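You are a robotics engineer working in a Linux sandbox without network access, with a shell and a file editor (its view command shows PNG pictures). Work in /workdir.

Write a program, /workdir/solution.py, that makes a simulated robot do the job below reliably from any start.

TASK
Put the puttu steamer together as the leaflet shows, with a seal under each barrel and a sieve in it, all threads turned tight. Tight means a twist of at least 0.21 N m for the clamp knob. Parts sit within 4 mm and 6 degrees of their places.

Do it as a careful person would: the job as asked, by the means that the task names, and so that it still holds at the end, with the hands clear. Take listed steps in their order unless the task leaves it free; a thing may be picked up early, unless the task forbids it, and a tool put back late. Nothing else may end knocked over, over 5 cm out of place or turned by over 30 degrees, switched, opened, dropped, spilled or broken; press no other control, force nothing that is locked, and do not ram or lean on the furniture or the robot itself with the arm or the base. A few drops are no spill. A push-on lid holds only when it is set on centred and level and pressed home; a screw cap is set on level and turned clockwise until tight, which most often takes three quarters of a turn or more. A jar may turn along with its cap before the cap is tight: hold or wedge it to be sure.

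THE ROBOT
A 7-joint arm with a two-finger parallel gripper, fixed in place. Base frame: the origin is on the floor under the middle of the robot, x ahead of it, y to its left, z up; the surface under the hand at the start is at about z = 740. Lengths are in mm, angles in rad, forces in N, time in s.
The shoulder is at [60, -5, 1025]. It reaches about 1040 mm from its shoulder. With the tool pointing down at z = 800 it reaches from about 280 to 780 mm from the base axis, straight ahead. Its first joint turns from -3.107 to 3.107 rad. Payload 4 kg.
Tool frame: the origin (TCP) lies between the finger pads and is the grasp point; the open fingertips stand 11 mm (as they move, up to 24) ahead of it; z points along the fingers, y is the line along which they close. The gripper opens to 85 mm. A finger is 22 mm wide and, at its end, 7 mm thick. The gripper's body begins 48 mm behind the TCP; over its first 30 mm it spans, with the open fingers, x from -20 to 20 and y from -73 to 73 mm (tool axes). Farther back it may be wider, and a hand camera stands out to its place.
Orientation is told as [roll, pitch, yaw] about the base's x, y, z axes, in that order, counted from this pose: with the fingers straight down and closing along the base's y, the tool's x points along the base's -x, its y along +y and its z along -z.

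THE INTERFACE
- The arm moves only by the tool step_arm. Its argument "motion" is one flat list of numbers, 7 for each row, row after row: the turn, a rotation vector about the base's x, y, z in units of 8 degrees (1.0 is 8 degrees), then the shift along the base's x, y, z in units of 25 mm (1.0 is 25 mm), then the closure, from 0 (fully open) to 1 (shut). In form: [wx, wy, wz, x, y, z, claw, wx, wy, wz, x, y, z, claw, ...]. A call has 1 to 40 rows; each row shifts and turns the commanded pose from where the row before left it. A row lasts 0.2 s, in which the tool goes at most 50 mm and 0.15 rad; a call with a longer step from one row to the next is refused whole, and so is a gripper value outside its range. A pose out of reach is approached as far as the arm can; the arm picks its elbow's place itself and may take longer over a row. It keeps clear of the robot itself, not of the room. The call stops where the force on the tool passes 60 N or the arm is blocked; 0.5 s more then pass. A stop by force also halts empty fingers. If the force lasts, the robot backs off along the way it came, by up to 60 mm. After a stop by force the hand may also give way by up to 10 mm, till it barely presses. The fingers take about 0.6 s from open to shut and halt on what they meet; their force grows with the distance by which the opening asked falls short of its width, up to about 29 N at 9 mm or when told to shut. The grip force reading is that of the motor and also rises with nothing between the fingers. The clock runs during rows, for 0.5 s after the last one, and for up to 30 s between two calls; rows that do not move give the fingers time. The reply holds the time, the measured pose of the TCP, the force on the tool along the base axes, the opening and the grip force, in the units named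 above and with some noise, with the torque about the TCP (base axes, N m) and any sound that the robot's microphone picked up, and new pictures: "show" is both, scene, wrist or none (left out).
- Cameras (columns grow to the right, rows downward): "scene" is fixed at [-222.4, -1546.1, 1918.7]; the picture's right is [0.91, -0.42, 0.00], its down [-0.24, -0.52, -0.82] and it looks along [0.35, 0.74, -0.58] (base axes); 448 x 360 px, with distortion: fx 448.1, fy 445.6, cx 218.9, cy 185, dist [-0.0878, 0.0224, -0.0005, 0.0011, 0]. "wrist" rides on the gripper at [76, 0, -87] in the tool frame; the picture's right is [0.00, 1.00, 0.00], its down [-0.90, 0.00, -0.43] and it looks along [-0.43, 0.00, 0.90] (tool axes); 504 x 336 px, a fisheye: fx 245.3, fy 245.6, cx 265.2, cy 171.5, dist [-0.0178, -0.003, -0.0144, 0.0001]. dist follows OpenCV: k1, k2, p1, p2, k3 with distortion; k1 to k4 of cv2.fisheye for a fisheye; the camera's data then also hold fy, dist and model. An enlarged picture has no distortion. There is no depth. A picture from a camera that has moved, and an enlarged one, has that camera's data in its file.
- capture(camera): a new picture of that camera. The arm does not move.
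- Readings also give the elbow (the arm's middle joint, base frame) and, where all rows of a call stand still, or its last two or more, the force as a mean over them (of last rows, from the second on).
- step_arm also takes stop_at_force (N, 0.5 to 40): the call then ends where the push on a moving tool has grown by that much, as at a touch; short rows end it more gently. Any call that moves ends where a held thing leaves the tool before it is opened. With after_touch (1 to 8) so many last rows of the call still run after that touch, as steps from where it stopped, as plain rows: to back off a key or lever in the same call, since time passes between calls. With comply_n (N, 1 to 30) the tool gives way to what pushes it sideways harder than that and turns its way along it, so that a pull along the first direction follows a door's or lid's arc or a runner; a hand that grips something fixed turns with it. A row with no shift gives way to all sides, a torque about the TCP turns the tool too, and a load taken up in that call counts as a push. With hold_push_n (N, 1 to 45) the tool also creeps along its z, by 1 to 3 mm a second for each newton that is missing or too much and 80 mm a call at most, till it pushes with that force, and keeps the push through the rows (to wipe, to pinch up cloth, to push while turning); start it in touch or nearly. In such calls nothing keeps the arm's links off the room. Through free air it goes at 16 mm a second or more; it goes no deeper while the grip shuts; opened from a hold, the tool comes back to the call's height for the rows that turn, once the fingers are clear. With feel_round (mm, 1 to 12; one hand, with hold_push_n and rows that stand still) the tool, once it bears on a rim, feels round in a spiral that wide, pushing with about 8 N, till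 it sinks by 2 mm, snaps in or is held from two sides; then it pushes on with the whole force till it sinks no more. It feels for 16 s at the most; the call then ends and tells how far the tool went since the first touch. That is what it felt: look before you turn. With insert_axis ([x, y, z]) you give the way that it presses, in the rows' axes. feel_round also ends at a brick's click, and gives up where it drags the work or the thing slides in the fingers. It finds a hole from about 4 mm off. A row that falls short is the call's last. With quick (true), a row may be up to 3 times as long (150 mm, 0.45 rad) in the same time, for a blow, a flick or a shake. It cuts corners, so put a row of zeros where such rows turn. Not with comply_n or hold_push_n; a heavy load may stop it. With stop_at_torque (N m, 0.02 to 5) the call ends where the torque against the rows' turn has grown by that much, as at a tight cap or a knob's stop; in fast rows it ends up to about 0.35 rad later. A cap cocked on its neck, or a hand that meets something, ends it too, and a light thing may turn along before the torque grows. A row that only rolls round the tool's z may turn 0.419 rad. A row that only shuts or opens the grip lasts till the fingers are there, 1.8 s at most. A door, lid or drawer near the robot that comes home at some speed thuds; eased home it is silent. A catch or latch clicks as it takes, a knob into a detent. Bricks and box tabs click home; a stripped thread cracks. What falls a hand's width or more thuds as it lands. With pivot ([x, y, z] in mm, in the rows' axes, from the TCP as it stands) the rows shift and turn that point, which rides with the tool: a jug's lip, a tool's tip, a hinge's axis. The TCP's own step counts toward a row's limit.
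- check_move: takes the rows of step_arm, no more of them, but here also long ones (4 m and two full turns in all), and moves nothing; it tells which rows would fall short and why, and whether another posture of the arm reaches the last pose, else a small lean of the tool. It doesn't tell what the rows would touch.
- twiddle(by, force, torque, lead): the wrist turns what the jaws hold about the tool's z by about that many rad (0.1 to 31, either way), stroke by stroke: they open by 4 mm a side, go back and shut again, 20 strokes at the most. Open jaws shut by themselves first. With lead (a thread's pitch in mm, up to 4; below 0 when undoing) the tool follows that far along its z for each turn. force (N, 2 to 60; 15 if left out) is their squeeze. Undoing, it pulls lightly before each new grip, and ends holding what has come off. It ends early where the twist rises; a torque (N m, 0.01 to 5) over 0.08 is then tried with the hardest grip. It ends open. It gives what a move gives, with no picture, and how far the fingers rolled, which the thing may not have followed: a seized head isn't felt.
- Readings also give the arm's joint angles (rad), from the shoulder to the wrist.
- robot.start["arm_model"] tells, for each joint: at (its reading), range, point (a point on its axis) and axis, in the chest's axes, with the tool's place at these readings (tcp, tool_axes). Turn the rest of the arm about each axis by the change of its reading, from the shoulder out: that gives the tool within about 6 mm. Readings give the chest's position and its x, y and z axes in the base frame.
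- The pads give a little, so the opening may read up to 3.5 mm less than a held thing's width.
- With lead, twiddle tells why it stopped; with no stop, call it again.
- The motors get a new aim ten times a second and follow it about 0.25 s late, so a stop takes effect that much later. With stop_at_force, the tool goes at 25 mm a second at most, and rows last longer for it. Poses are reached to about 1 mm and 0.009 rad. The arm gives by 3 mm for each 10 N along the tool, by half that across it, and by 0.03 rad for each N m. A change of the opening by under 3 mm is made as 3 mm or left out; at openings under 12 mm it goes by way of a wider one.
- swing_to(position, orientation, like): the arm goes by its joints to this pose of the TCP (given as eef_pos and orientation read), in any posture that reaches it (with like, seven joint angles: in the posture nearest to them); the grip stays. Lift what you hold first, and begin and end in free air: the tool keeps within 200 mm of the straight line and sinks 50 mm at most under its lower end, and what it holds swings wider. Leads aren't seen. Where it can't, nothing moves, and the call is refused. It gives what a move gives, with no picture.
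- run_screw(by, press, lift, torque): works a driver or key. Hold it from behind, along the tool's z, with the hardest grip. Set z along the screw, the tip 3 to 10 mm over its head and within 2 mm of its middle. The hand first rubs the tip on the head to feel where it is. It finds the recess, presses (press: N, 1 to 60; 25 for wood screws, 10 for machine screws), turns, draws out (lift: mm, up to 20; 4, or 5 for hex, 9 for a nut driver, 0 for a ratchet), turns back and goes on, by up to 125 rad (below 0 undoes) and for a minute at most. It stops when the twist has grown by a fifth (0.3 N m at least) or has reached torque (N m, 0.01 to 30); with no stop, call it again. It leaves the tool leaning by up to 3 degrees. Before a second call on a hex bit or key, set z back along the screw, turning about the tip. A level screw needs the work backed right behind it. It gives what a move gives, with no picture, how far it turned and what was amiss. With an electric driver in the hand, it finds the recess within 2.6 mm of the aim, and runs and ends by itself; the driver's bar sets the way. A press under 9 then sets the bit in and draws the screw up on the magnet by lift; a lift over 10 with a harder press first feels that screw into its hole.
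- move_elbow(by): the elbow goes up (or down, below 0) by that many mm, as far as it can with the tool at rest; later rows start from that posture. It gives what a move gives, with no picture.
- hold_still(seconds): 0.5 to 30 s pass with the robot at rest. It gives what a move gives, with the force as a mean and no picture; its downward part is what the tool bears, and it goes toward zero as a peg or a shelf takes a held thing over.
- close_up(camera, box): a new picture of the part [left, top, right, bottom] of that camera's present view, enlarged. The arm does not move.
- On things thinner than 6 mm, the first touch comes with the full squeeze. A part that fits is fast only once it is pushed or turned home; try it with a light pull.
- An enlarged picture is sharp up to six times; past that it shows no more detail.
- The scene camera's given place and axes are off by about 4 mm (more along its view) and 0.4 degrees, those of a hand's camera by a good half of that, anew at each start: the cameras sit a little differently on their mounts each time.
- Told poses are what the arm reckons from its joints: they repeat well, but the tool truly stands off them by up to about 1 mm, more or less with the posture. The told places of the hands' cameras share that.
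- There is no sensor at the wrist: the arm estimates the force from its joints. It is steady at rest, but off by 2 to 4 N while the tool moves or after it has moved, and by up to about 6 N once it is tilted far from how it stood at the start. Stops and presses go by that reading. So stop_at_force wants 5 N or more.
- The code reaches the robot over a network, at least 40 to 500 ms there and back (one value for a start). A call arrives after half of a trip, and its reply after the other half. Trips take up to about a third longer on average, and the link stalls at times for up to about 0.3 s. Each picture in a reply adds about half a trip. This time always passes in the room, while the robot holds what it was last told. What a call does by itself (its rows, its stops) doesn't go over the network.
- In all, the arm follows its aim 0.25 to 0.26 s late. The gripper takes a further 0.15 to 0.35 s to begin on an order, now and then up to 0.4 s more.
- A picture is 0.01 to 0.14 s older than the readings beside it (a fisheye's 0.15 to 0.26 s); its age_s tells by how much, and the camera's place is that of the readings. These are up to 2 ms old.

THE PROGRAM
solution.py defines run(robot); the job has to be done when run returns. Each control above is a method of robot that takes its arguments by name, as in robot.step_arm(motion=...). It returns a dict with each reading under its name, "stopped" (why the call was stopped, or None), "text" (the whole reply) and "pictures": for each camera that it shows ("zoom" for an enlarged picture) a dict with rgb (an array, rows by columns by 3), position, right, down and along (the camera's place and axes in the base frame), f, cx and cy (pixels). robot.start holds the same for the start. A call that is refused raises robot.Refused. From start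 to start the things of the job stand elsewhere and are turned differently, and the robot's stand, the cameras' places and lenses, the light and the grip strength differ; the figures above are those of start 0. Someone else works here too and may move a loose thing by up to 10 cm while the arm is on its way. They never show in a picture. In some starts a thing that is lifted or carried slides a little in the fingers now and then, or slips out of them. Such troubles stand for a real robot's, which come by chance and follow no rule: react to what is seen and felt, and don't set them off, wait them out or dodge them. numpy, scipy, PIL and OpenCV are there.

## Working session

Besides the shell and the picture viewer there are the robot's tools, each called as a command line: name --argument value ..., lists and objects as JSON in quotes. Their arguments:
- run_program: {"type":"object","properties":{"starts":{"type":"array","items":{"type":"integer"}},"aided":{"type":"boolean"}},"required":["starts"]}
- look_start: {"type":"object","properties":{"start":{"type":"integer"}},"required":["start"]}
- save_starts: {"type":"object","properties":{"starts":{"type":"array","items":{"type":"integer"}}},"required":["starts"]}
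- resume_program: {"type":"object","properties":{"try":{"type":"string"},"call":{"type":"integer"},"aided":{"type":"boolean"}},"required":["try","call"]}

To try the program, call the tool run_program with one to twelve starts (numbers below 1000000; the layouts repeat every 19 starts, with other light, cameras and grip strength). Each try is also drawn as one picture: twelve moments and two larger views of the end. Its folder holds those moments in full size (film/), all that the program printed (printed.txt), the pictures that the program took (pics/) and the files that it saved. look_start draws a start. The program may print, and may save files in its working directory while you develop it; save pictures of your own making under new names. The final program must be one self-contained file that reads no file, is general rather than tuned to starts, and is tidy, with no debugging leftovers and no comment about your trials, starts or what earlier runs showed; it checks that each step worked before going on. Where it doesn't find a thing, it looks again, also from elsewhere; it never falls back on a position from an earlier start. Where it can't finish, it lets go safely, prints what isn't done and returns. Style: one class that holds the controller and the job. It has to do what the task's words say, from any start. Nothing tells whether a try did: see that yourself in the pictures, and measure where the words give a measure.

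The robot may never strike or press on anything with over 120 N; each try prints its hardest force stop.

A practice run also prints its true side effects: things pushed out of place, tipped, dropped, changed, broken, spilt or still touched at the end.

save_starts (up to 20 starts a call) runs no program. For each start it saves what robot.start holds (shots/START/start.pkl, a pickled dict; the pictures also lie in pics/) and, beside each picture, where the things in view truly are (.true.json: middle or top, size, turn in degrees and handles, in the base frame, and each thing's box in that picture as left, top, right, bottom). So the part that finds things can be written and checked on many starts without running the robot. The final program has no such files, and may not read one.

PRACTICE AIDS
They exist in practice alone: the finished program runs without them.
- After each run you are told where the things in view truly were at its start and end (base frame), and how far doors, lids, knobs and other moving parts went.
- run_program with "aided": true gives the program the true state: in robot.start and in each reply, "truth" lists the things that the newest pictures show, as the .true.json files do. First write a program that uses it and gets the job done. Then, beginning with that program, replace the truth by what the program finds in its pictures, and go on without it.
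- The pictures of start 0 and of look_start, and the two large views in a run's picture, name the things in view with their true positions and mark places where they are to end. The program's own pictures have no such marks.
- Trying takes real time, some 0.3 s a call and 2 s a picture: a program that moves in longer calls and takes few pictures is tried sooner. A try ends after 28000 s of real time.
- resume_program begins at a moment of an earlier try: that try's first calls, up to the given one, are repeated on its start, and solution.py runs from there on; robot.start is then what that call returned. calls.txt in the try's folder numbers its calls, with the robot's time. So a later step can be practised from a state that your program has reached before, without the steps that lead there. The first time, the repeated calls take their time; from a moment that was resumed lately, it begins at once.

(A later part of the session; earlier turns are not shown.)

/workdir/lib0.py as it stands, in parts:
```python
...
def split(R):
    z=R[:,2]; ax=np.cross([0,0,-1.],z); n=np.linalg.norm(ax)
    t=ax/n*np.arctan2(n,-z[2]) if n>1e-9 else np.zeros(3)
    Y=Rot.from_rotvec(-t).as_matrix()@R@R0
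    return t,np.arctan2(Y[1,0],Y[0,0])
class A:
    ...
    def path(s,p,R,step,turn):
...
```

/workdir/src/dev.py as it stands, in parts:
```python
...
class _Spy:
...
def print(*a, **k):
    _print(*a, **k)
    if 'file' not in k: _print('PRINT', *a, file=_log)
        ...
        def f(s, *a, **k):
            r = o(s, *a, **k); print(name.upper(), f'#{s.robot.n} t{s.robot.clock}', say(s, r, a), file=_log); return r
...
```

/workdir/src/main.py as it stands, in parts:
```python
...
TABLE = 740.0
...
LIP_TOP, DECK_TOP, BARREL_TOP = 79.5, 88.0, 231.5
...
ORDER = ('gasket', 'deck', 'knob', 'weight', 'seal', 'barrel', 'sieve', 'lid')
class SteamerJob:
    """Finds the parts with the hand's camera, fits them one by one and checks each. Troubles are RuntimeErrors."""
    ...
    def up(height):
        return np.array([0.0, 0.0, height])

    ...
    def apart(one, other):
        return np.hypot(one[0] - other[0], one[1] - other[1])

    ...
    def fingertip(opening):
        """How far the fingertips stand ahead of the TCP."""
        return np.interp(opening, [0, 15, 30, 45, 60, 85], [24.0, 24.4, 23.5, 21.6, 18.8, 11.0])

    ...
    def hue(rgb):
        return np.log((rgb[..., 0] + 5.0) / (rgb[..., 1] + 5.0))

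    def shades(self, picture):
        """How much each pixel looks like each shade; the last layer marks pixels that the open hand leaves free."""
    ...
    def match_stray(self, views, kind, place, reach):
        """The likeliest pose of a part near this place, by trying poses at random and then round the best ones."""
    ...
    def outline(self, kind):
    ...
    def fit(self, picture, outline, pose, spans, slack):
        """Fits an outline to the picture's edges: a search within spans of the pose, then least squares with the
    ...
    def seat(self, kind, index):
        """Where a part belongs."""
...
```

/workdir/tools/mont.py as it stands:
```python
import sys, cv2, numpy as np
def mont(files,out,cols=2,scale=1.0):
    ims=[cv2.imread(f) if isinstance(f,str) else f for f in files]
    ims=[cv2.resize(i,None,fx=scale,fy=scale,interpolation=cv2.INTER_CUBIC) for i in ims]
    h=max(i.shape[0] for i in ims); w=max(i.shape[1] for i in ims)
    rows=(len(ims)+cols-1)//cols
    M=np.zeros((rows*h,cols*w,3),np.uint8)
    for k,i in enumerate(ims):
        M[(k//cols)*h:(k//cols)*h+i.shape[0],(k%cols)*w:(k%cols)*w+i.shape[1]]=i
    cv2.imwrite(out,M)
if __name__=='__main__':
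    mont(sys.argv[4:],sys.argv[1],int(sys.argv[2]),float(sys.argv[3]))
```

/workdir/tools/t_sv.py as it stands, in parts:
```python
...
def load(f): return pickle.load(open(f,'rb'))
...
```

run_program --starts '[102,109]' --aided true

```text
start 102: the program ran to its end; ended at 1775 s after 893 calls; force stops 0; side effects: none; picture: runs/043_start102/film.png
truly, at the start (base frame, mm): boiler gasket middle [457.0, -452.0, 744.0], turned 1.0 degrees; nozzle deck middle [461.0, 130.0, 755.0], turned -82.0 degrees; vent weight middle [272.0, -102.0, 756.0], turned 147.0 degrees; nozzle seal middle [263.0, 286.0, 744.0], turned -155.0 degrees; puttu barrel middle [273.0, 201.0, 808.0], turned -131.0 degrees; barrel sieve middle [483.0, -761.0, 792.0], turned 140.0 degrees; barrel lid middle [489.0, -613.0, 756.0], turned 44.0 degrees; nozzle seal middle [274.0, 44.0, 744.0], turned -105.0 degrees; puttu barrel middle [727.0, 159.0, 808.0], turned 115.0 degrees; barrel sieve middle [310.0, -638.0, 792.0], turned -172.0 degrees; barrel lid middle [343.0, -759.0, 756.0], turned -154.0 degrees; nozzle seal middle [437.0, 403.0, 744.0], turned -41.0 degrees; puttu barrel middle [588.0, 336.0, 808.0], turned -24.0 degrees; barrel sieve middle [739.0, -431.0, 792.0], turned 103.0 degrees; barrel lid middle [269.0, -488.0, 756.0], turned -61.0 degrees; clamp knob middle [253.0, -305.0, 751.0], turned 69.0 degrees
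truly, at the end (base frame, mm): boiler gasket middle [453.0, -169.0, 819.0], turned -4.0 degrees; nozzle deck middle [459.0, -157.0, 839.0], turned 148.0 degrees; vent weight middle [452.0, -169.0, 852.0], turned 119.0 degrees; nozzle seal middle [506.0, -170.0, 832.0], turned 133.0 degrees; puttu barrel middle [422.0, -214.0, 904.0], turned 155.0 degrees; barrel lid middle [505.0, -171.0, 975.0], turned 79.0 degrees; nozzle seal middle [423.0, -215.0, 832.0], turned 160.0 degrees; puttu barrel middle [426.0, -120.0, 904.0], turned 86.0 degrees; barrel lid middle [426.0, -121.0, 975.0], turned -100.0 degrees; nozzle seal middle [427.0, -121.0, 832.0], turned -105.0 degrees; puttu barrel middle [505.0, -171.0, 904.0], turned -80.0 degrees; barrel lid middle [422.0, -214.0, 975.0], turned -24.0 degrees; clamp knob middle [506.0, -269.0, 840.0], turned 79.0 degrees; clamp knob middle [338.0, -165.0, 840.0], turned -169.0 degrees; clamp knob middle [512.0, -72.0, 840.0], turned 28.0 degrees; puttu boiler middle [440.0, -168.0, 792.0], turned -92.0 degrees
the barrel left the fingers
the barrel left the fingers
the lid left the fingers
the steamer is put together

start 109: the program ran to its end; ended at 1812 s after 898 calls; force stops 0; side effects: none; picture: runs/043_start109/film.png
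truly, at the start (base frame, mm): boiler gasket middle [601.0, -406.0, 744.0], turned -95.0 degrees; nozzle deck middle [584.0, 158.0, 755.0], turned -95.0 degrees; vent weight middle [634.0, -62.0, 756.0], turned 136.0 degrees; nozzle seal middle [310.0, -140.0, 744.0], turned -165.0 degrees; puttu barrel middle [632.0, 367.0, 808.0], turned -43.0 degrees; barrel sieve middle [753.0, -522.0, 792.0], turned 82.0 degrees; barrel lid middle [414.0, -488.0, 756.0], turned -137.0 degrees; nozzle seal middle [323.0, 89.0, 744.0], turned 179.0 degrees; puttu barrel middle [325.0, 436.0, 808.0], turned -179.0 degrees; barrel sieve middle [354.0, -314.0, 792.0], turned -172.0 degrees; barrel lid middle [502.0, -641.0, 756.0], turned 13.0 degrees; nozzle seal middle [283.0, 350.0, 744.0], turned -169.0 degrees; puttu barrel middle [373.0, 282.0, 808.0], turned 37.0 degrees; barrel sieve middle [645.0, -560.0, 792.0], turned -154.0 degrees; barrel lid middle [302.0, -610.0, 756.0], turned 151.0 degrees; clamp knob middle [318.0, -252.0, 751.0], turned 56.0 degrees
truly, at the end (base frame, mm): nozzle deck middle [507.0, -109.0, 839.0], turned 149.0 degrees; vent weight middle [500.0, -121.0, 852.0], turned 97.0 degrees; nozzle seal middle [554.0, -122.0, 832.0], turned -150.0 degrees; puttu barrel middle [473.0, -74.0, 904.0], turned -87.0 degrees; barrel lid middle [472.0, -167.0, 975.0], turned -101.0 degrees; nozzle seal middle [472.0, -168.0, 832.0], turned -173.0 degrees; puttu barrel middle [553.0, -121.0, 904.0], turned 109.0 degrees; barrel lid middle [472.0, -74.0, 975.0], turned 58.0 degrees; nozzle seal middle [474.0, -74.0, 832.0], turned -120.0 degrees; puttu barrel middle [472.0, -167.0, 904.0], turned -27.0 degrees; barrel lid middle [553.0, -121.0, 975.0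], turned -159.0 degrees; clamp knob middle [386.0, -120.0, 840.0], turned 21.0 degrees; clamp knob middle [555.0, -221.0, 840.0], turned -172.0 degrees; clamp knob middle [558.0, -24.0, 840.0], turned -22.0 degrees; puttu boiler middle [488.0, -121.0, 792.0], turned -91.0 degrees
the seal left the fingers
the seal had to be set upright
the steamer is put together
```

```bash
cd /workdir/runs/042_start109/pics; python3 - <<'EOF'
import json,glob,re
fs=sorted(glob.glob('*.json'),key=lambda f:int(f.split('_')[0]))
print(' '.join(f"{f[:-5]}({','.join(str(round(x)) for x in json.load(open(f))['position'])})" for f in fs if 'zoom' in f and int(f.split('_')[0])>780))
EOF
```

```text
828_zoom(526,-131,1112) 831_zoom(656,227,920) 837_zoom(558,-158,1002) 838_zoom(558,-158,1002) 845_zoom(568,-143,1018) 848_zoom(387,136,898) 855_zoom(502,-129,993) 856_zoom(502,-129,993) 866_zoom(364,-200,898) 872_zoom(592,-161,1000) 873_zoom(592,-161,1000) 883_zoom(253,424,897) 896_zoom(521,-60,993) 897_zoom(521,-60,993) 907_zoom(430,331,1020) 913_zoom(511,-184,1093) 914_zoom(511,-184,1093) 920_zoom(543,-197,1063) 922_zoom(512,-185,1089) 923_zoom(512,-185,1089) 930_zoom(544,-195,1062) 932_zoom(510,-187,1089) 933_zoom(510,-187,1089) 939_zoom(544,-196,1062) 975_zoom(526,-131,1112) 978_zoom(363,500,1020) 989_zoom(510,-185,1092) 990_zoom(510,-185,1092) 998_zoom(546,-201,1142) 1001_zoom(544,-426,1019) 1007_zoom(596,-137,1102) 1008_zoom(596,-137,1102) 1017_zoom(632,-145,1143) 1020_zoom(684,404,1027) 1026_zoom(504,-82,1100) 1027_zoom(504,-82,1100) 1035_zoom(554,-90,1142) 1038_zoom(408,-369,993) 1044_zoom(502,-182,1198) 1045_zoom(502,-182,1198) 1053_zoom(543,-198,1126) 1056_zoom(659,-570,1020) 1064_zoom(521,-118,1225) 1065_zoom(521,-118,1225) 1073_zoom(628,-144,1126) 1076_zoom(746,-517,1021) 1083_zoom(414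,-66,1227) 1084_zoom(414,-66,1227) 1092_zoom(550,-90,1126) 1095_zoom(461,-551,919) 1101_zoom(497,-179,1123) 1102_zoom(497,-179,1123) 1110_zoom(547,-201,1165) 1114_zoom(335,-680,920) 1151_zoom(529,-131,1142) 1156_zoom(330,-681,920) 1164_zoom(584,-133,1140) 1165_zoom(584,-133,1140) 1173_zoom(634,-145,1166) 1176_zoom(528,-674,940) 1183_zoom(462,-73,1145) 1184_zoom(462,-73,1145) 1192_zoom(556,-90,1165)
```

```bash
cd /workdir/runs/042_start109/pics; python3 ../../../tools/mont.py /workdir/v/m.png 5 0.6 907_zoom.png 913_zoom.png 914_zoom.png 920_zoom.png 922_zoom.png 923_zoom.png 930_zoom.png 932_zoom.png 933_zoom.png 939_zoom.png 975_zoom.png 978_zoom.png 989_zoom.png 990_zoom.png 998_zoom.png 1001_zoom.png 1007_zoom.png 1008_zoom.png 1017_zoom.png 855_zoom.png
```

```text
(no output)
```

View /workdir/v/m.png

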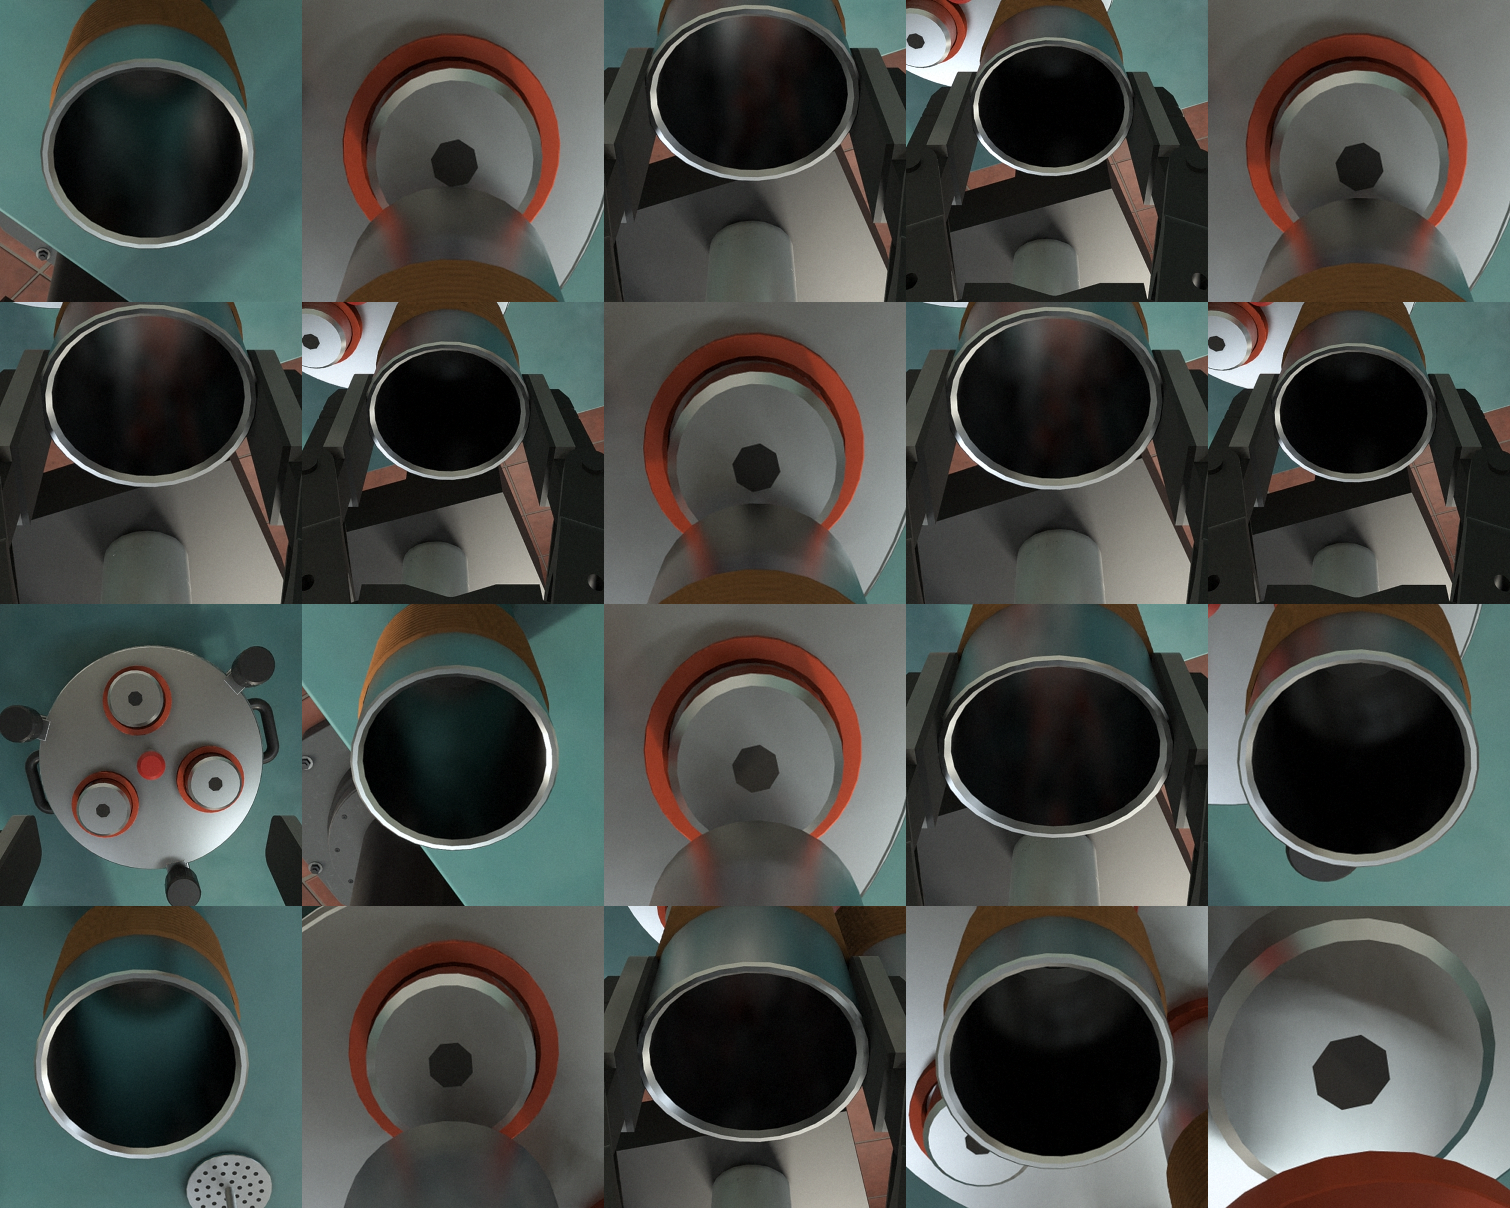

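```bash
cd /workdir; cat runs/042_start109/pics/914_zoom.json; cat > tools/t_slide.py <<'EOF'
import sys,glob,json,pickle,numpy as np,cv2
sys.path[:0]=['/workdir/src','/workdir/tools']
from main import *
np.set_printoptions(precision=2,suppress=True,linewidth=200)
def load(f):
    d=json.load(open(f+'.json')); p={k:(np.array(v,float) if isinstance(v,list) else v) for k,v in d.items()}
    p['rgb']=cv2.imread(f+'.png')[:,:,::-1].copy(); return p
j=SteamerJob.__new__(SteamerJob); j.fitted=dict.fromkeys(ORDER,0)
j.mount=pickle.load(open(sorted(glob.glob('runs/043_start109/state*.pkl'))[0],'rb'))['mount']
ref=load('runs/042_start109/pics/650_wrist') if 0 else None
for n in (914,923,933,990,1008,1027):
    p=load(f'runs/042_start109/pics/{n}_zoom')
    best=[]
    # the tool is upright; its x points from the TCP to the camera
    a=p['along']*[1,1,0]; a/=np.linalg.norm(a)
    tcp=p['position']+76*a-[0,0,87]
    foot=tcp-[0,0,j.fingertip(51)+107]
    for slid in (3,9,14,20):
        pose,share=j.fit(p,j.outline('barrel'),np.array([*foot-[0,0,slid],0,0,0]),[4,4,6,0,0,0],[2,2,5,0,0,0])
        best.append((slid,round(share,2),(pose[:3]-foot).round(1).tolist()))
    print(n,best)
EOF
python3 tools/t_slide.py; grep -h "FIT.*measure_load" runs/03[89]_*/log.txt runs/043_*/log.txt | awk '{split($2,a,"_"); k=a[4]; gsub(/[][]/," "); print k,$5,$13}' | sort -k1,1 -k3,3g | awk '{c[$1]++; if(c[$1]<=6) s[$1]=s[$1]" ("$2","$3")"} END{for(k in s) print k,c[k],s[k]}'
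```

```text
{"position": [511.1, -184.4, 1092.7], "right": [-0.3795, -0.9253, -0.0008], "down": [-0.8349, 0.342, 0.4313], "along": [-0.3988, 0.1644, -0.9022], "f": 791.0, "cx": 244.1, "cy": -17.4, "age_s": 0.238}sieve 48  (0.41,-3.09) (0.84,-2.24) (0.87,1.38) (0.46,1.4) (0.71,1.43) (0.45,1.44)
barrel 48  (0.87,-10.41) (0.64,-1.86) (0.65,-1.83) (0.72,-1.43) (0.69,0.91) (0.72,0.94)
weight 16  (0.84,1.44) (0.80,1.67) (0.85,1.77) (0.84,1.84) (0.81,1.9) (0.82,1.99)
lid 48  (0.65,-4.86) (0.62,-1.34) (0.63,0.38) (0.64,1.63) (0.65,1.65) (0.63,1.7)
gasket 16  (0.58,-2.34) (0.65,-0.58) (0.68,-0.35) (0.61,0.81) (0.64,1.55) (0.67,1.56)
deck 16  (0.72,0.14) (0.69,1.43) (0.71,1.47) (0.60,1.68) (0.73,1.68) (0.70,1.72)
knob 48  (0.83,1.31) (0.80,1.73) (0.79,1.82) (0.81,1.88) (0.86,1.98) (0.77,2.05)
seal 49  (0.77,1.22) (0.74,1.48) (0.75,1.52) (0.73,1.69) (0.78,1.84) (0.74,1.86)Traceback (most recent call last):
  File "/workdir/tools/t_slide.py", line 9, in <module>
    j.mount=pickle.load(open(sorted(glob.glob('runs/043_start109/state*.pkl'))[0],'rb'))['mount']
            ~~~~~~~~~~~^^^^^^^^^^^^^^^^^^^^^^^^^^^^^^^^^^^^^^^^^^^^^^^^^^^^^^^^^^^^^^^^^
AttributeError: Can't get attribute 'Refused' on <module '__main__' from '/workdir/tools/t_slide.py'>
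```

```bash
cd /workdir; grep CALIBRATE runs/043_start109/log.txt; sed -i "s|^j.mount=.*|j.mount=pickle.load(open(sorted(glob.glob('runs/043_start109/fits/*measure_load*.pkl'))[0],'rb'))['mount']|" tools/t_slide.py; python3 tools/t_slide.py
```

```text
CALIBRATE #46 t96.2 [-0.9  -2.3   2.63 -3.75  2.34 -1.24]
914 [(3, np.float64(0.66), [4.5, -1.6, -13.2]), (9, np.float64(0.68), [4.5, -1.6, -13.2]), (14, np.float64(0.67), [4.5, -1.6, -13.2]), (20, np.float64(0.66), [4.5, -1.6, -13.2])]
923 [(3, np.float64(0.56), [5.0, -1.6, -12.7]), (9, np.float64(0.55), [5.2, -1.7, -12.5]), (14, np.float64(0.55), [5.3, -1.7, -12.5]), (20, np.float64(0.57), [5.3, -1.7, -12.5])]
933 [(3, np.float64(0.57), [4.6, -1.9, -11.9]), (9, np.float64(0.56), [4.2, -1.8, -12.2]), (14, np.float64(0.55), [4.3, -1.8, -12.1]), (20, np.float64(0.53), [4.0, -1.7, -12.4])]
990 [(3, np.float64(0.71), [1.0, -0.7, -1.0]), (9, np.float64(0.68), [1.0, -0.7, -1.0]), (14, np.float64(0.5), [-2.4, -1.0, -5.5]), (20, np.float64(0.36), [-5.0, 4.0, -14.3])]
1008 [(3, np.float64(0.69), [0.2, -0.1, -2.1]), (9, np.float64(0.68), [0.2, -0.1, -2.1]), (14, np.float64(0.56), [-2.3, 1.2, -4.3]), (20, np.float64(0.44), [-4.0, -0.5, -11.9])]
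1027 [(3, np.float64(0.4), [2.4, -1.5, -13.9]), (9, np.float64(0.44), [3.6, -0.6, -16.0]), (14, np.float64(0.43), [3.6, -0.5, -16.1]), (20, np.float64(0.42), [3.6, -0.5, -16.0])]
```

```bash
cd /workdir/runs/042_start102/pics; python3 ../../../tools/mont.py /workdir/v/m.png 4 0.75 689_wrist.png 695_wrist.png 697_wrist.png 706_wrist.png 708_wrist.png 793_wrist.png 801_wrist.png 803_wrist.png 812_wrist.png 814_wrist.png 820_zoom.png 893_zoom.png; sed -n '690,790p' ../calls.txt | awk '{printf "%s:%s:%s ",$1,$2,$4}'
```

```text
690:1304.2:step_arm 691:1308.0:step_arm 692:1309.8:step_arm 693:1311.4:step_arm 694:1312.8:step_arm 695:1316.4:step_arm 696:1316.7:capture 697:1319.8:step_arm 698:1320.1:capture 699:1321.5:step_arm 700:1323.4:swing_to 701:1324.6:step_arm 702:1326.3:swing_to 703:1329.3:step_arm 704:1329.6:capture 705:1333.8:step_arm 706:1334.1:capture 707:1338.3:step_arm 708:1338.6:capture 709:1342.7:step_arm 710:1343.0:capture 711:1344.3:step_arm 712:1346.2:swing_to 713:1347.4:step_arm 714:1348.9:swing_to 715:1351.9:step_arm 716:1352.2:capture 717:1356.3:step_arm 718:1356.6:capture 719:1359.7:step_arm 720:1360.0:capture 721:1363.1:step_arm 722:1363.4:capture 723:1366.2:step_arm 724:1366.5:capture 725:1369.6:step_arm 726:1369.9:capture 727:1373.0:step_arm 728:1373.3:capture 729:1377.9:step_arm 730:1380.4:swing_to 731:1381.6:step_arm 732:1383.3:swing_to 733:1391.8:step_arm 734:1392.0:capture 735:1393.4:step_arm 736:1395.2:swing_to 737:1396.3:step_arm 738:1398.0:swing_to 739:1399.2:step_arm 740:1400.5:swing_to 741:1407.2:step_arm 742:1407.5:capture 743:1412.2:step_arm 744:1412.5:capture 745:1413.9:step_arm 746:1415.8:swing_to 747:1417.0:step_arm 748:1418.8:swing_to 749:1420.0:step_arm 750:1421.9:swing_to 751:1428.1:step_arm 752:1428.4:capture 753:1432.0:step_arm 754:1432.2:capture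 755:1434.2:step_arm 756:1436.1:swing_to 757:1437.3:step_arm 758:1439.2:swing_to 759:1444.0:step_arm 760:1444.3:close_up 761:1446.5:step_arm 762:1449.5:step_arm 763:1450.7:step_arm 764:1454.1:step_arm 765:1455.5:step_arm 766:1456.9:step_arm 767:1458.3:step_arm 768:1459.7:step_arm 769:1460.9:step_arm 770:1464.5:step_arm 771:1464.8:capture 772:1467.9:step_arm 773:1468.2:capture 774:1469.6:step_arm 775:1471.7:swing_to 776:1472.8:step_arm 777:1474.5:swing_to 778:1477.5:step_arm 779:1477.8:capture 780:1481.9:step_arm 781:1482.2:capture 782:1486.3:step_arm 783:1486.6:capture 784:1490.8:step_arm 785:1491.1:capture 786:1494.2:step_arm 787:1494.5:capture 788:1498.6:step_arm 789:1498.9:capture 790:1500.2:step_arm 
```

View /workdir/v/m.png

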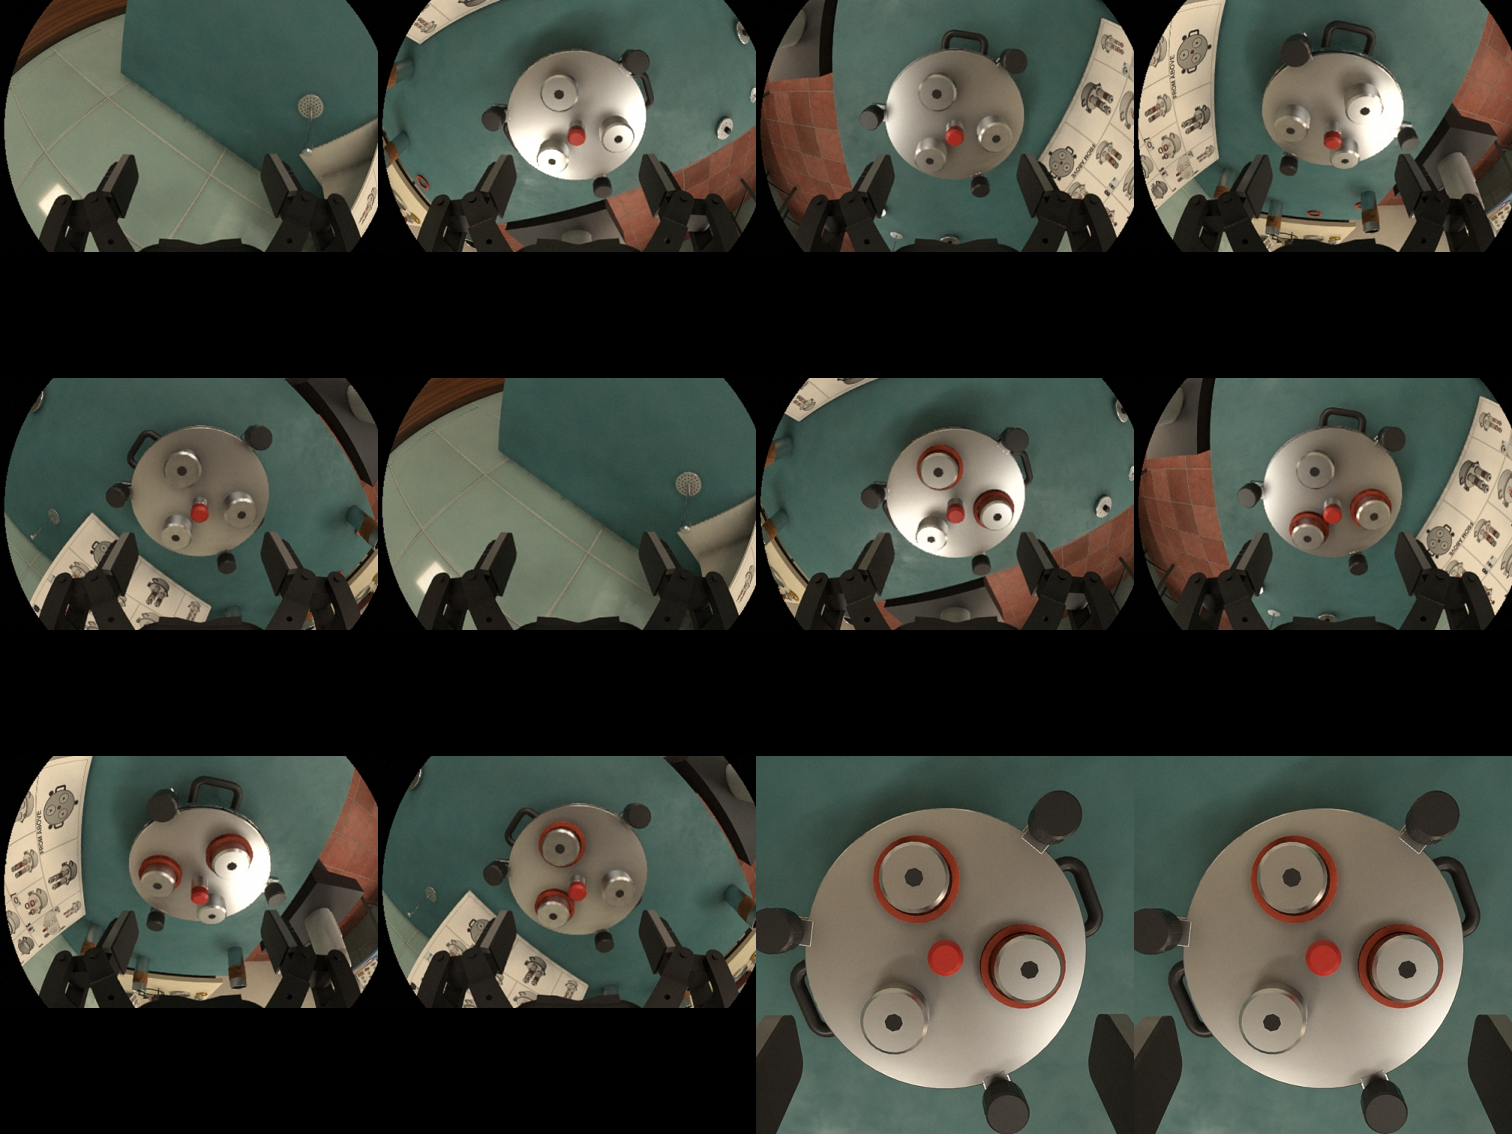

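```bash
cd /workdir; grep -h "MATCH_STRAY.*'seal'" runs/0[34]*/log.txt | sed 's/MATCH_STRAY//; s/array//g; s/np.float64//g' | cut -c1-210 | sort -t"'" -k4 | head -70; cat > tools/t_102.py <<'EOF'
import sys,glob,json,pickle,numpy as np,cv2
sys.path[:0]=['/workdir/src','/workdir/tools']
from main import *
np.set_printoptions(precision=2,suppress=True,linewidth=200)
def load(f):
    d=json.load(open(f+'.json')); p={k:(np.array(v,float) if isinstance(v,list) else v) for k,v in d.items()}
    p['rgb']=cv2.imread(f+'.png')[:,:,::-1].copy(); return p
j=SteamerJob.__new__(SteamerJob); j.fitted=dict.fromkeys(ORDER,0)
j.mount=pickle.load(open(sorted(glob.glob('runs/043_start102/fits/*measure_load*.pkl'))[0],'rb'))['mount']
j.loose=[]; j.pointing=np.zeros(3); j.leaflet=None
P=[load(f'runs/042_start102/pics/{n}_wrist') for n in (801,803,812,814)]
h=j.hue(np.array([p['rgb'] for p in P])); j.mat_hue=np.median(h[h<-0.2])
for a in np.radians([-92,28,148]):
    j.steamer=np.array([454,-170,TABLE,0,0,a]); j.fitted.update(gasket=1,deck=1,knob=3,weight=1,seal=2)
    s=[j.seat('seal',i)[:2].round() for i in range(2)]
    if min(j.apart(x,[508,-172]) for x in s)<5 and min(j.apart(x,[425,-215]) for x in s)<5: break
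print(s)
views=[(p,j.shades(p)) for p in P]
pose,score=j.match_stray(views,'seal',j.steamer[:3]+j.up(LIP_TOP),125+28.6); print(pose,score)
pose,score=j.match_stray(views,'seal',pose[:3]-j.up(10),25+28.6); print(pose,score)
EOF
python3 tools/t_102.py
```

```text
 #636 t1232.9 ('seal', 4, 'score 0.70', ([477.11, -74.44, 845.73]), 21, [([553.0, -122.0, 832.0], 0), ([472.0, -168.0, 832.0], 0), ([478.0, -75.0, 849.0], 33)])
 #654 t1270.5 ('seal', 4, 'score 0.70', ([478.9 , -75.64, 849.13]), 35, [([553.0, -122.0, 832.0], 0), ([472.0, -168.0, 832.0], 0), ([478.0, -75.0, 849.0], 33)])
 #488 t1002.9 ('seal', 4, 'score 0.70', ([560.63, -60.49, 844.66]), 29, [([518.0, -174.0, 832.0], 0), ([560.0, -60.0, 846.0], 30)])
 #595 t1081.7 ('seal', 4, 'score 0.74', ([ 375.68, -152.49,  744.5 ]), 0, [([511.0, -123.0, 744.0], 0), ([374.0, -153.0, 744.0], 0)])
 #581 t1018.1 ('seal', 4, 'score 0.74', ([293.09, -25.29, 744.5 ]), 0, [([294.0, -25.0, 744.0], 0)])
 #632 t1345.5 ('seal', 4, 'score 0.74', ([307.63,  26.49, 744.5 ]), 0, [([307.0, 25.0, 744.0], 0)])
 #554 t1181.8 ('seal', 4, 'score 0.74', ([315.4 ,   5.59, 744.5 ]), 0, [([315.0, 5.0, 744.0], 0)])
 #704 t1388.4 ('seal', 4, 'score 0.74', ([517.48, 123.24, 744.5 ]), 0, [([517.0, 124.0, 744.0], 0)])
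 #556 t1131.5 ('seal', 4, 'score 0.74', ([587.1 ,  96.95, 744.5 ]), 0, [([586.0, 97.0, 744.0], 0)])
[array([ 407., -195.]), array([ 499., -198.])]
[ 507.62 -169.36  828.      0.      0.      0.  ] 0.5504228655497233
[ 507.57 -169.34  828.      0.      0.      0.  ] 0.5509406510988871
```

```bash
cd /workdir; sed -i 's/np.radians(\[-92,28,148\])/np.radians([178])/' tools/t_102.py; python3 tools/t_102.py; grep -h "MATCH_STRAY" runs/0[34]*/log.txt | sed 's/MATCH_STRAY//; s/array//g; s/np.float64//g' | awk '{print $3,$6}' | tr -d "(',"| sort | awk '{s[$1]=s[$1]" "$2} END{for(k in s) print k,s[k]}'; grep -n "match=" src/main.py | cut -c1-20,60-
```

```text
[array([ 426., -215.]), array([ 507., -172.])]
[ 465.57 -181.47  849.27   -0.99    0.79    0.  ] 0.3684409459431966
[ 425.74 -214.09  837.51    0.      0.      0.  ] 0.43249183893203735
sieve  0.26 0.30 0.38 0.40 0.45 0.47 0.53 0.53 0.53 0.55 0.56 0.58 0.62 0.65 0.68 0.75 0.76 0.76 0.76 0.77 0.80 0.88 0.89 0.94 0.99 1.04 1.53 1.53 1.56 1.59 1.60 1.61 1.62 1.62 1.64 1.69 1.70 1.71 1.78 1.81 2.10 2.13 2.14 2.20 2.24
barrel  -0.02 -0.02 -0.03 -0.06 -0.06 -0.06 -0.06 -0.06 -0.06 -0.06 -0.06 -0.07 -0.07 -0.07 -0.07 -0.07 -0.07 -0.08 -0.08 -0.08 -0.08 -0.08 -0.08 -0.09 -0.09 -0.09 -0.09 -0.09 -0.09 -0.09 -0.09 -0.09 -0.09 -0.10 -0.15 -0.15 -0.16 -0.19 -0.20 -0.21 -0.22 -0.22 -0.22 -0.22 -0.23 0.00 0.01 0.05 0.06 0.07 0.07 0.08 0.08 0.08 0.09 0.09 0.09 0.10 0.10 0.11 0.11 0.11 0.11 0.11 0.11 0.12 0.12 0.13 0.13 0.13 0.13 0.13 0.13 0.13 0.13 0.14 0.14 0.14 0.14 0.14 0.14 0.15 0.15 0.15 0.15 0.16 0.16 0.16 0.16 0.16 0.16 0.16 0.16 0.17 0.17 0.17 0.17 0.18 0.18 0.18 0.18 0.18 0.18 0.18 0.19 0.19 0.19 0.19 0.19 0.19 0.19 0.19 0.19 0.19 0.19 0.19 0.19 0.19 0.20 0.20 0.20 0.20 0.20 0.21 0.21 0.21 0.21 0.21 0.22 0.22 0.22 0.22 0.22 0.22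 0.22 0.23 0.24 0.24 0.24 0.24 0.24 0.25 0.25 0.26 0.26 0.26 0.26 0.27 0.27 0.29 0.30 0.31 0.31 0.31 0.31 0.31 0.32 0.32 0.32 0.32 0.33 0.33 0.33 0.33 0.33 0.36 0.36 0.36 0.36 0.37 0.37 0.37 0.37 0.37 0.37 0.37 0.37 0.37 0.38 0.38 0.42 0.67 0.73 0.73 0.74 0.77 0.78 0.86 0.87 0.87 0.87 0.89 0.90 0.90 0.91 0.91 0.93 0.93 0.93 0.93 0.94 0.94 0.94 0.96 0.97 0.98 0.98 0.98 0.99 0.99 0.99 0.99 1.01 1.01
weight  -0.04 -0.07 -0.10 0.11 0.12 0.12 0.12 0.12 0.17 0.17 0.17 0.17 0.21 0.21 0.22 0.23 0.23 0.30 0.32 0.33 0.35 0.36 0.54 0.55 0.55 0.55 0.55 0.55 0.55 0.56 0.56 0.64 0.69 0.70 0.71 0.71 0.72 0.73 0.73 0.73 0.74 0.74 0.86 0.89 0.92 0.96 0.98 0.98 1.02 1.05 1.05 1.09 1.09 1.10 1.11 1.13 1.14 1.14 1.17 1.17 1.17 1.21 1.57 1.60 1.60 1.69 1.75 1.75 1.76 1.78
lid  1.37 1.42 1.42 1.89 1.90 1.90 1.90 1.99 2.00 2.02 2.02 2.02
gasket  0.66 0.67 0.68 0.68 0.68 0.68
deck  0.09 0.40 0.52 0.58 0.58 0.59 0.60 0.60 0.61 0.65 0.69
knob  -0.00 -0.01 -0.01 -0.01 -0.01 -0.02 -0.02 -0.02 -0.03 -0.03 -0.03 -0.04 -0.05 -0.05 -0.05 -0.06 -0.06 -0.06 -0.06 -0.07 -0.07 -0.08 -0.08 -0.08 -0.09 -0.09 -0.09 -0.10 -0.11 -0.11 -0.11 -0.12 -0.12 -0.12 -0.13 -0.16 0.01 0.01 0.01 0.01 0.01 0.01 0.01 0.01 0.01 0.01 0.02 0.02 0.02 0.02 0.02 0.02 0.02 0.02 0.02 0.02 0.03 0.03 0.03 0.03 0.03 0.03 0.04 0.04 0.04 0.04 0.04 0.05 0.05 0.05 0.05 0.05 0.06 0.06 0.07 0.08 0.08 0.10 0.11 0.11 0.11 0.11 0.12 0.12 0.12 0.12 0.13 0.14 0.14 0.14 0.14 0.15 0.15 0.16 0.16 0.16 0.17 0.17 0.18 0.18 0.18 0.18 0.19 0.19 0.19 0.19 0.19 0.19 0.20 0.20 0.21 0.21 0.21 0.21 0.22 0.22 0.22 0.23 0.23 0.23 0.24 0.25 0.25 0.26 0.26 0.27 0.27 0.29 0.33 0.35 0.36 0.37 0.37 0.37 0.38 0.38 0.38 0.40 0.41 0.42 0.42 0.43 0.43 0.43 0.43 0.43 0.44 0.45 0.45 0.45 0.45 0.45 0.46 0.46 0.46 0.46 0.47 0.47 0.47 0.47 0.47 0.47 0.47 0.49 0.50 0.50 0.51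 0.52 0.54 0.55 0.56 0.56 0.57 0.58 0.59 0.60 0.65 0.86 0.86 0.86 0.86 0.86 0.87 0.87 0.88 0.88 0.89 0.91 0.91 0.91 0.93 0.93 0.95 0.96 0.97 0.97 0.98 1.01 1.04 1.04 1.06 1.06 1.07 1.07 1.08 1.08 1.09 1.09 1.09 1.09 1.10 1.10 1.10 1.11 1.11 1.12 1.12 1.13 1.14 1.14 1.14 1.15 1.15 1.17 1.36 1.41 1.53 1.58 1.65 1.80
seal  0.70 0.70 0.70 0.74 0.74 0.74 0.74 0.74 0.74
58:        body=[(97, match=0.25,
64:        body=[(95atch=0.2,
70:        body=[(28 match=0.25,
76:        body=[(291, 3.14], girths=[(8, 59)], match=0.8,
84:        girths=[(
91:        body=[(11s=[(16, 22), (28, 22)], match=0.8,
97:        body=[(15s=[(12, 30)], match=0.55,
103:        body=[(2ths=[(118, 51), (85, 53), (35, 51)], match=0.5,
```

```bash
cd /workdir; python3 - <<'EOF'
import glob,re,numpy as np
for f in sorted(glob.glob('runs/03[6-9]_*/log.txt')+glob.glob('runs/043_*/log.txt')):
    last=None;out=[]
    for l in open(f):
        if l.startswith('HELD'):
            m=re.match(r'HELD #(\d+) (\w+) \[(.*)\] tilt (\S+)',l); n=int(m[1]); d=np.array(m[3].split(),float); t=float(m[4])
            if last is None or last[0]!=m[2] or n-last[3]>6 or np.linalg.norm(d-last[1])>2 or abs(t-last[2])>2:
                if np.linalg.norm(d)>3.5 or t>3: out.append(f'#{n} {m[2]} {d.round().astype(int).tolist()} t{t:.0f}')
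            last=(m[2],d,t,n)
    out=[o for o in out if 'gasket' not in o]
    if out: print(f.split('/')[1],'; '.join(out)[:600])
EOF
```

```text
036_start1 #625 barrel [2, -1, 1] t90; #691 barrel [-2, 0, 2] t90; #693 barrel [-3, -1, 2] t38
036_start11 #464 weight [0, 0, 0] t90; #466 weight [0, 0, 0] t67; #467 weight [0, 0, 0] t21; #677 barrel [-1, 1, 0] t90; #679 barrel [-1, 1, 0] t67; #680 barrel [0, 1, 0] t4; #935 sieve [-1, 0, 0] t99; #937 sieve [-1, 0, 0] t87; #938 sieve [-1, 0, -1] t90; #987 sieve [1, 1, 0] t99; #989 sieve [0, 0, 0] t65
036_start14 #439 barrel [-3, 0, -5] t0; #595 barrel [-2, 1, 1] t90; #597 barrel [-1, 0, 1] t67; #598 barrel [-2, 1, 1] t4
036_start4 #383 weight [-1, 0, -3] t89; #385 weight [-1, 1, -3] t66; #386 weight [-1, 0, -2] t20; #917 sieve [-1, 1, 0] t98; #919 sieve [-1, 1, 1] t87; #989 sieve [0, 0, 1] t99; #991 sieve [1, 0, 1] t65; #1089 sieve [-1, 0, 1] t99; #1091 sieve [-1, 0, 1] t87; #1155 sieve [-1, 0, 1] t99; #1157 sieve [-1, 0, 1] t64
036_start7 #143 knob [-15, 10, 40] t1; #723 barrel [-3, 1, 3] t90; #729 barrel [-4, 0, 3] t38; #730 barrel [-4, 0, 3] t0; #946 sieve [0, 0, 1] t99; #948 sieve [1, -1, 0] t47
037_start1 #313 weight [0, 0, -2] t90; #315 weight [1, 0, -2] t67; #316 weight [1, 1, -2] t16
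037_start17 #404 sieve [0, 0, 0] t17
037_start18 #580 weight [0, 0, 0] t90; #582 weight [1, 1, 1] t38; #797 barrel [0, -1, 0] t90; #799 barrel [0, 0, 0] t55; #932 sieve [1, 1, 0] t6; #953 sieve [0, 0, 0] t99; #955 sieve [1, 0, 0] t93; #1011 sieve [1, 0, 0] t99; #1013 sieve [1, -1, 0] t47
037_start2 #325 weight [0, 1, -1] t90; #377 weight [0, 0, 0] t90; #379 weight [0, 0, -1] t44; #654 sieve [-1, 1, 1] t99; #656 sieve [-1, 1, 1] t53
037_start3 #367 weight [0, 0, 0] t90; #369 weight [0, 0, 0] t39; #492 barrel [-1, -1, -4] t0; #612 sieve [0, 0, -1] t11; #631 sieve [0, 0, 0] t12
037_start4 #723 sieve [1, 0, 1] t99; #725 sieve [1, 0, 1] t70
037_start8 #498 barrel [2, 1, 0] t90; #500 barrel [1, 1, 0] t55
038_start29 #680 sieve [3, 0, -6] t1; #695 sieve [0, 0, -1] t11
039_start20 #687 barrel [-7, -1, 10] t0; #694 barrel [1, -1, -4] t0; #775 sieve [0, -1, -1] t5; #792 sieve [2, 0, 0] t98; #794 sieve [0, 1, 1] t47
039_start21 #641 barrel [0, -1, -4] t0; #817 lid [0, 0, 0] t6
039_start22 #657 barrel [-2, -1, -4] t0; #686 barrel [0, 1, 0] t90; #688 barrel [1, 0, 1] t38; #779 sieve [0, 0, 0] t10; #798 sieve [0, -1, 0] t11; #816 lid [1, 1, 14] t0; #863 lid [-2, 0, 7] t0
039_start25 #695 sieve [0, -1, 5] t0
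039_start26 #672 sieve [0, -1, 0] t11
039_start28 #697 sieve [-1, 1, 0] t6
039_start31 #699 barrel [0, 1, 0] t11; #794 sieve [1, 1, 1] t6; #813 sieve [0, 1, 1] t6
039_start32 #660 barrel [1, 1, 4] t1; #677 barrel [-3, 0, 12] t0
043_start102 #615 barrel [21, 1, 39] t0; #748 sieve [-1, 1, 5] t0; #782 sieve [0, 0, 0] t11
043_start109 #591 seal [6, -2, 13] t23; #595 seal [5, 0, 16] t33; #666 seal [0, -1, -1] t31; #826 sieve [-1, 0, -1] t11
```

```bash
cd /workdir; cat > solution.py <<'EOF'
def run(robot):
    s = robot.start
    print(s['text'][:700])
    print([(t['centre'], t['tilt']) for t in s.get('truth') or [] if 'seal' in t['name']])
    for _ in range(4):
        r = robot.step_arm(motion=[0, 0, 0, 0, 0, 0, 1.0], show='both')
        print(r['clock'], r['eef_pos'], r['grip_width'], [(t['centre'], t['tilt']) for t in r.get('truth') or [] if 'seal' in t['name']],
              [l for l in r['text'].split('\n') if 'sound' in l or 'thud' in l])
EOF
```

```text
(no output)
```

resume_program --try "runs/042_start102" --call 590 --aided true

```text
start 102: the program ran to its end; ended at 1100 s after 4 calls; force stops 0; side effects: pt seal1 on the floor; picture: runs/044_start102/film.png
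truly, at the start (base frame, mm): boiler gasket middle [457.0, -452.0, 744.0], turned 1.0 degrees; nozzle deck middle [461.0, 130.0, 755.0], turned -82.0 degrees; vent weight middle [272.0, -102.0, 756.0], turned 147.0 degrees; nozzle seal middle [263.0, 286.0, 744.0], turned -155.0 degrees; puttu barrel middle [273.0, 201.0, 808.0], turned -131.0 degrees; barrel sieve middle [483.0, -761.0, 792.0], turned 140.0 degrees; barrel lid middle [489.0, -613.0, 756.0], turned 44.0 degrees; nozzle seal middle [274.0, 44.0, 744.0], turned -105.0 degrees; puttu barrel middle [727.0, 159.0, 808.0], turned 115.0 degrees; barrel sieve middle [310.0, -638.0, 792.0], turned -172.0 degrees; barrel lid middle [343.0, -759.0, 756.0], turned -154.0 degrees; nozzle seal middle [437.0, 403.0, 744.0], turned -41.0 degrees; puttu barrel middle [588.0, 336.0, 808.0], turned -24.0 degrees; barrel sieve middle [739.0, -431.0, 792.0], turned 103.0 degrees; barrel lid middle [269.0, -488.0, 756.0], turned -61.0 degrees; clamp knob middle [253.0, -305.0, 751.0], turned 69.0 degrees
truly, at the end (base frame, mm): 
clock: 1095.0
eef_pos: [383.8, -132.5, 903.8]
orientation: [0.0, -0.005, 3.07]
ft_force: [-0.6, 0.6, -0.8]
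torque: [-0.36, 0.05, -0.07]
grip_width: 0.0
grip_force: 19.5
joint angles: [-0.532, 0.302, -0.178, 2.023, 0.073, 0.829, 0.243]
elbow: [164.1, -68.1, 1426.9]
joints allow a turn about the tool's z of: [4.712, -4.189]
chest position: [-0.1, 0.0, 1024.5]
chest axes: [[1.0, 0.0, -0.0001], [0.0, 1.0, 0.0], [0.0001, 0.0, 1.0]]
stopped in row 17: the held thing left the tool; the commanded pose is now the measured one
[([263.0, 286.0, 744.0], 0), ([225.0, 43.0, 769.0], 89), ([437.0, 403.0, 744.0], 0)]
1096.0 [383.8, -132.5, 903.7] 0.0 [([263.0, 286.0, 744.0], 0), ([262.0, 40.0, 28.0], 110), ([437.0, 403.0, 744.0], 0)] ['heard: thud']
1097.2 [383.8, -132.5, 903.8] 0.0 [] []
1098.5 [383.8, -132.5, 903.8] 0.0 [] []
1099.8 [383.8, -132.5, 903.8] 0.0 [] []
```

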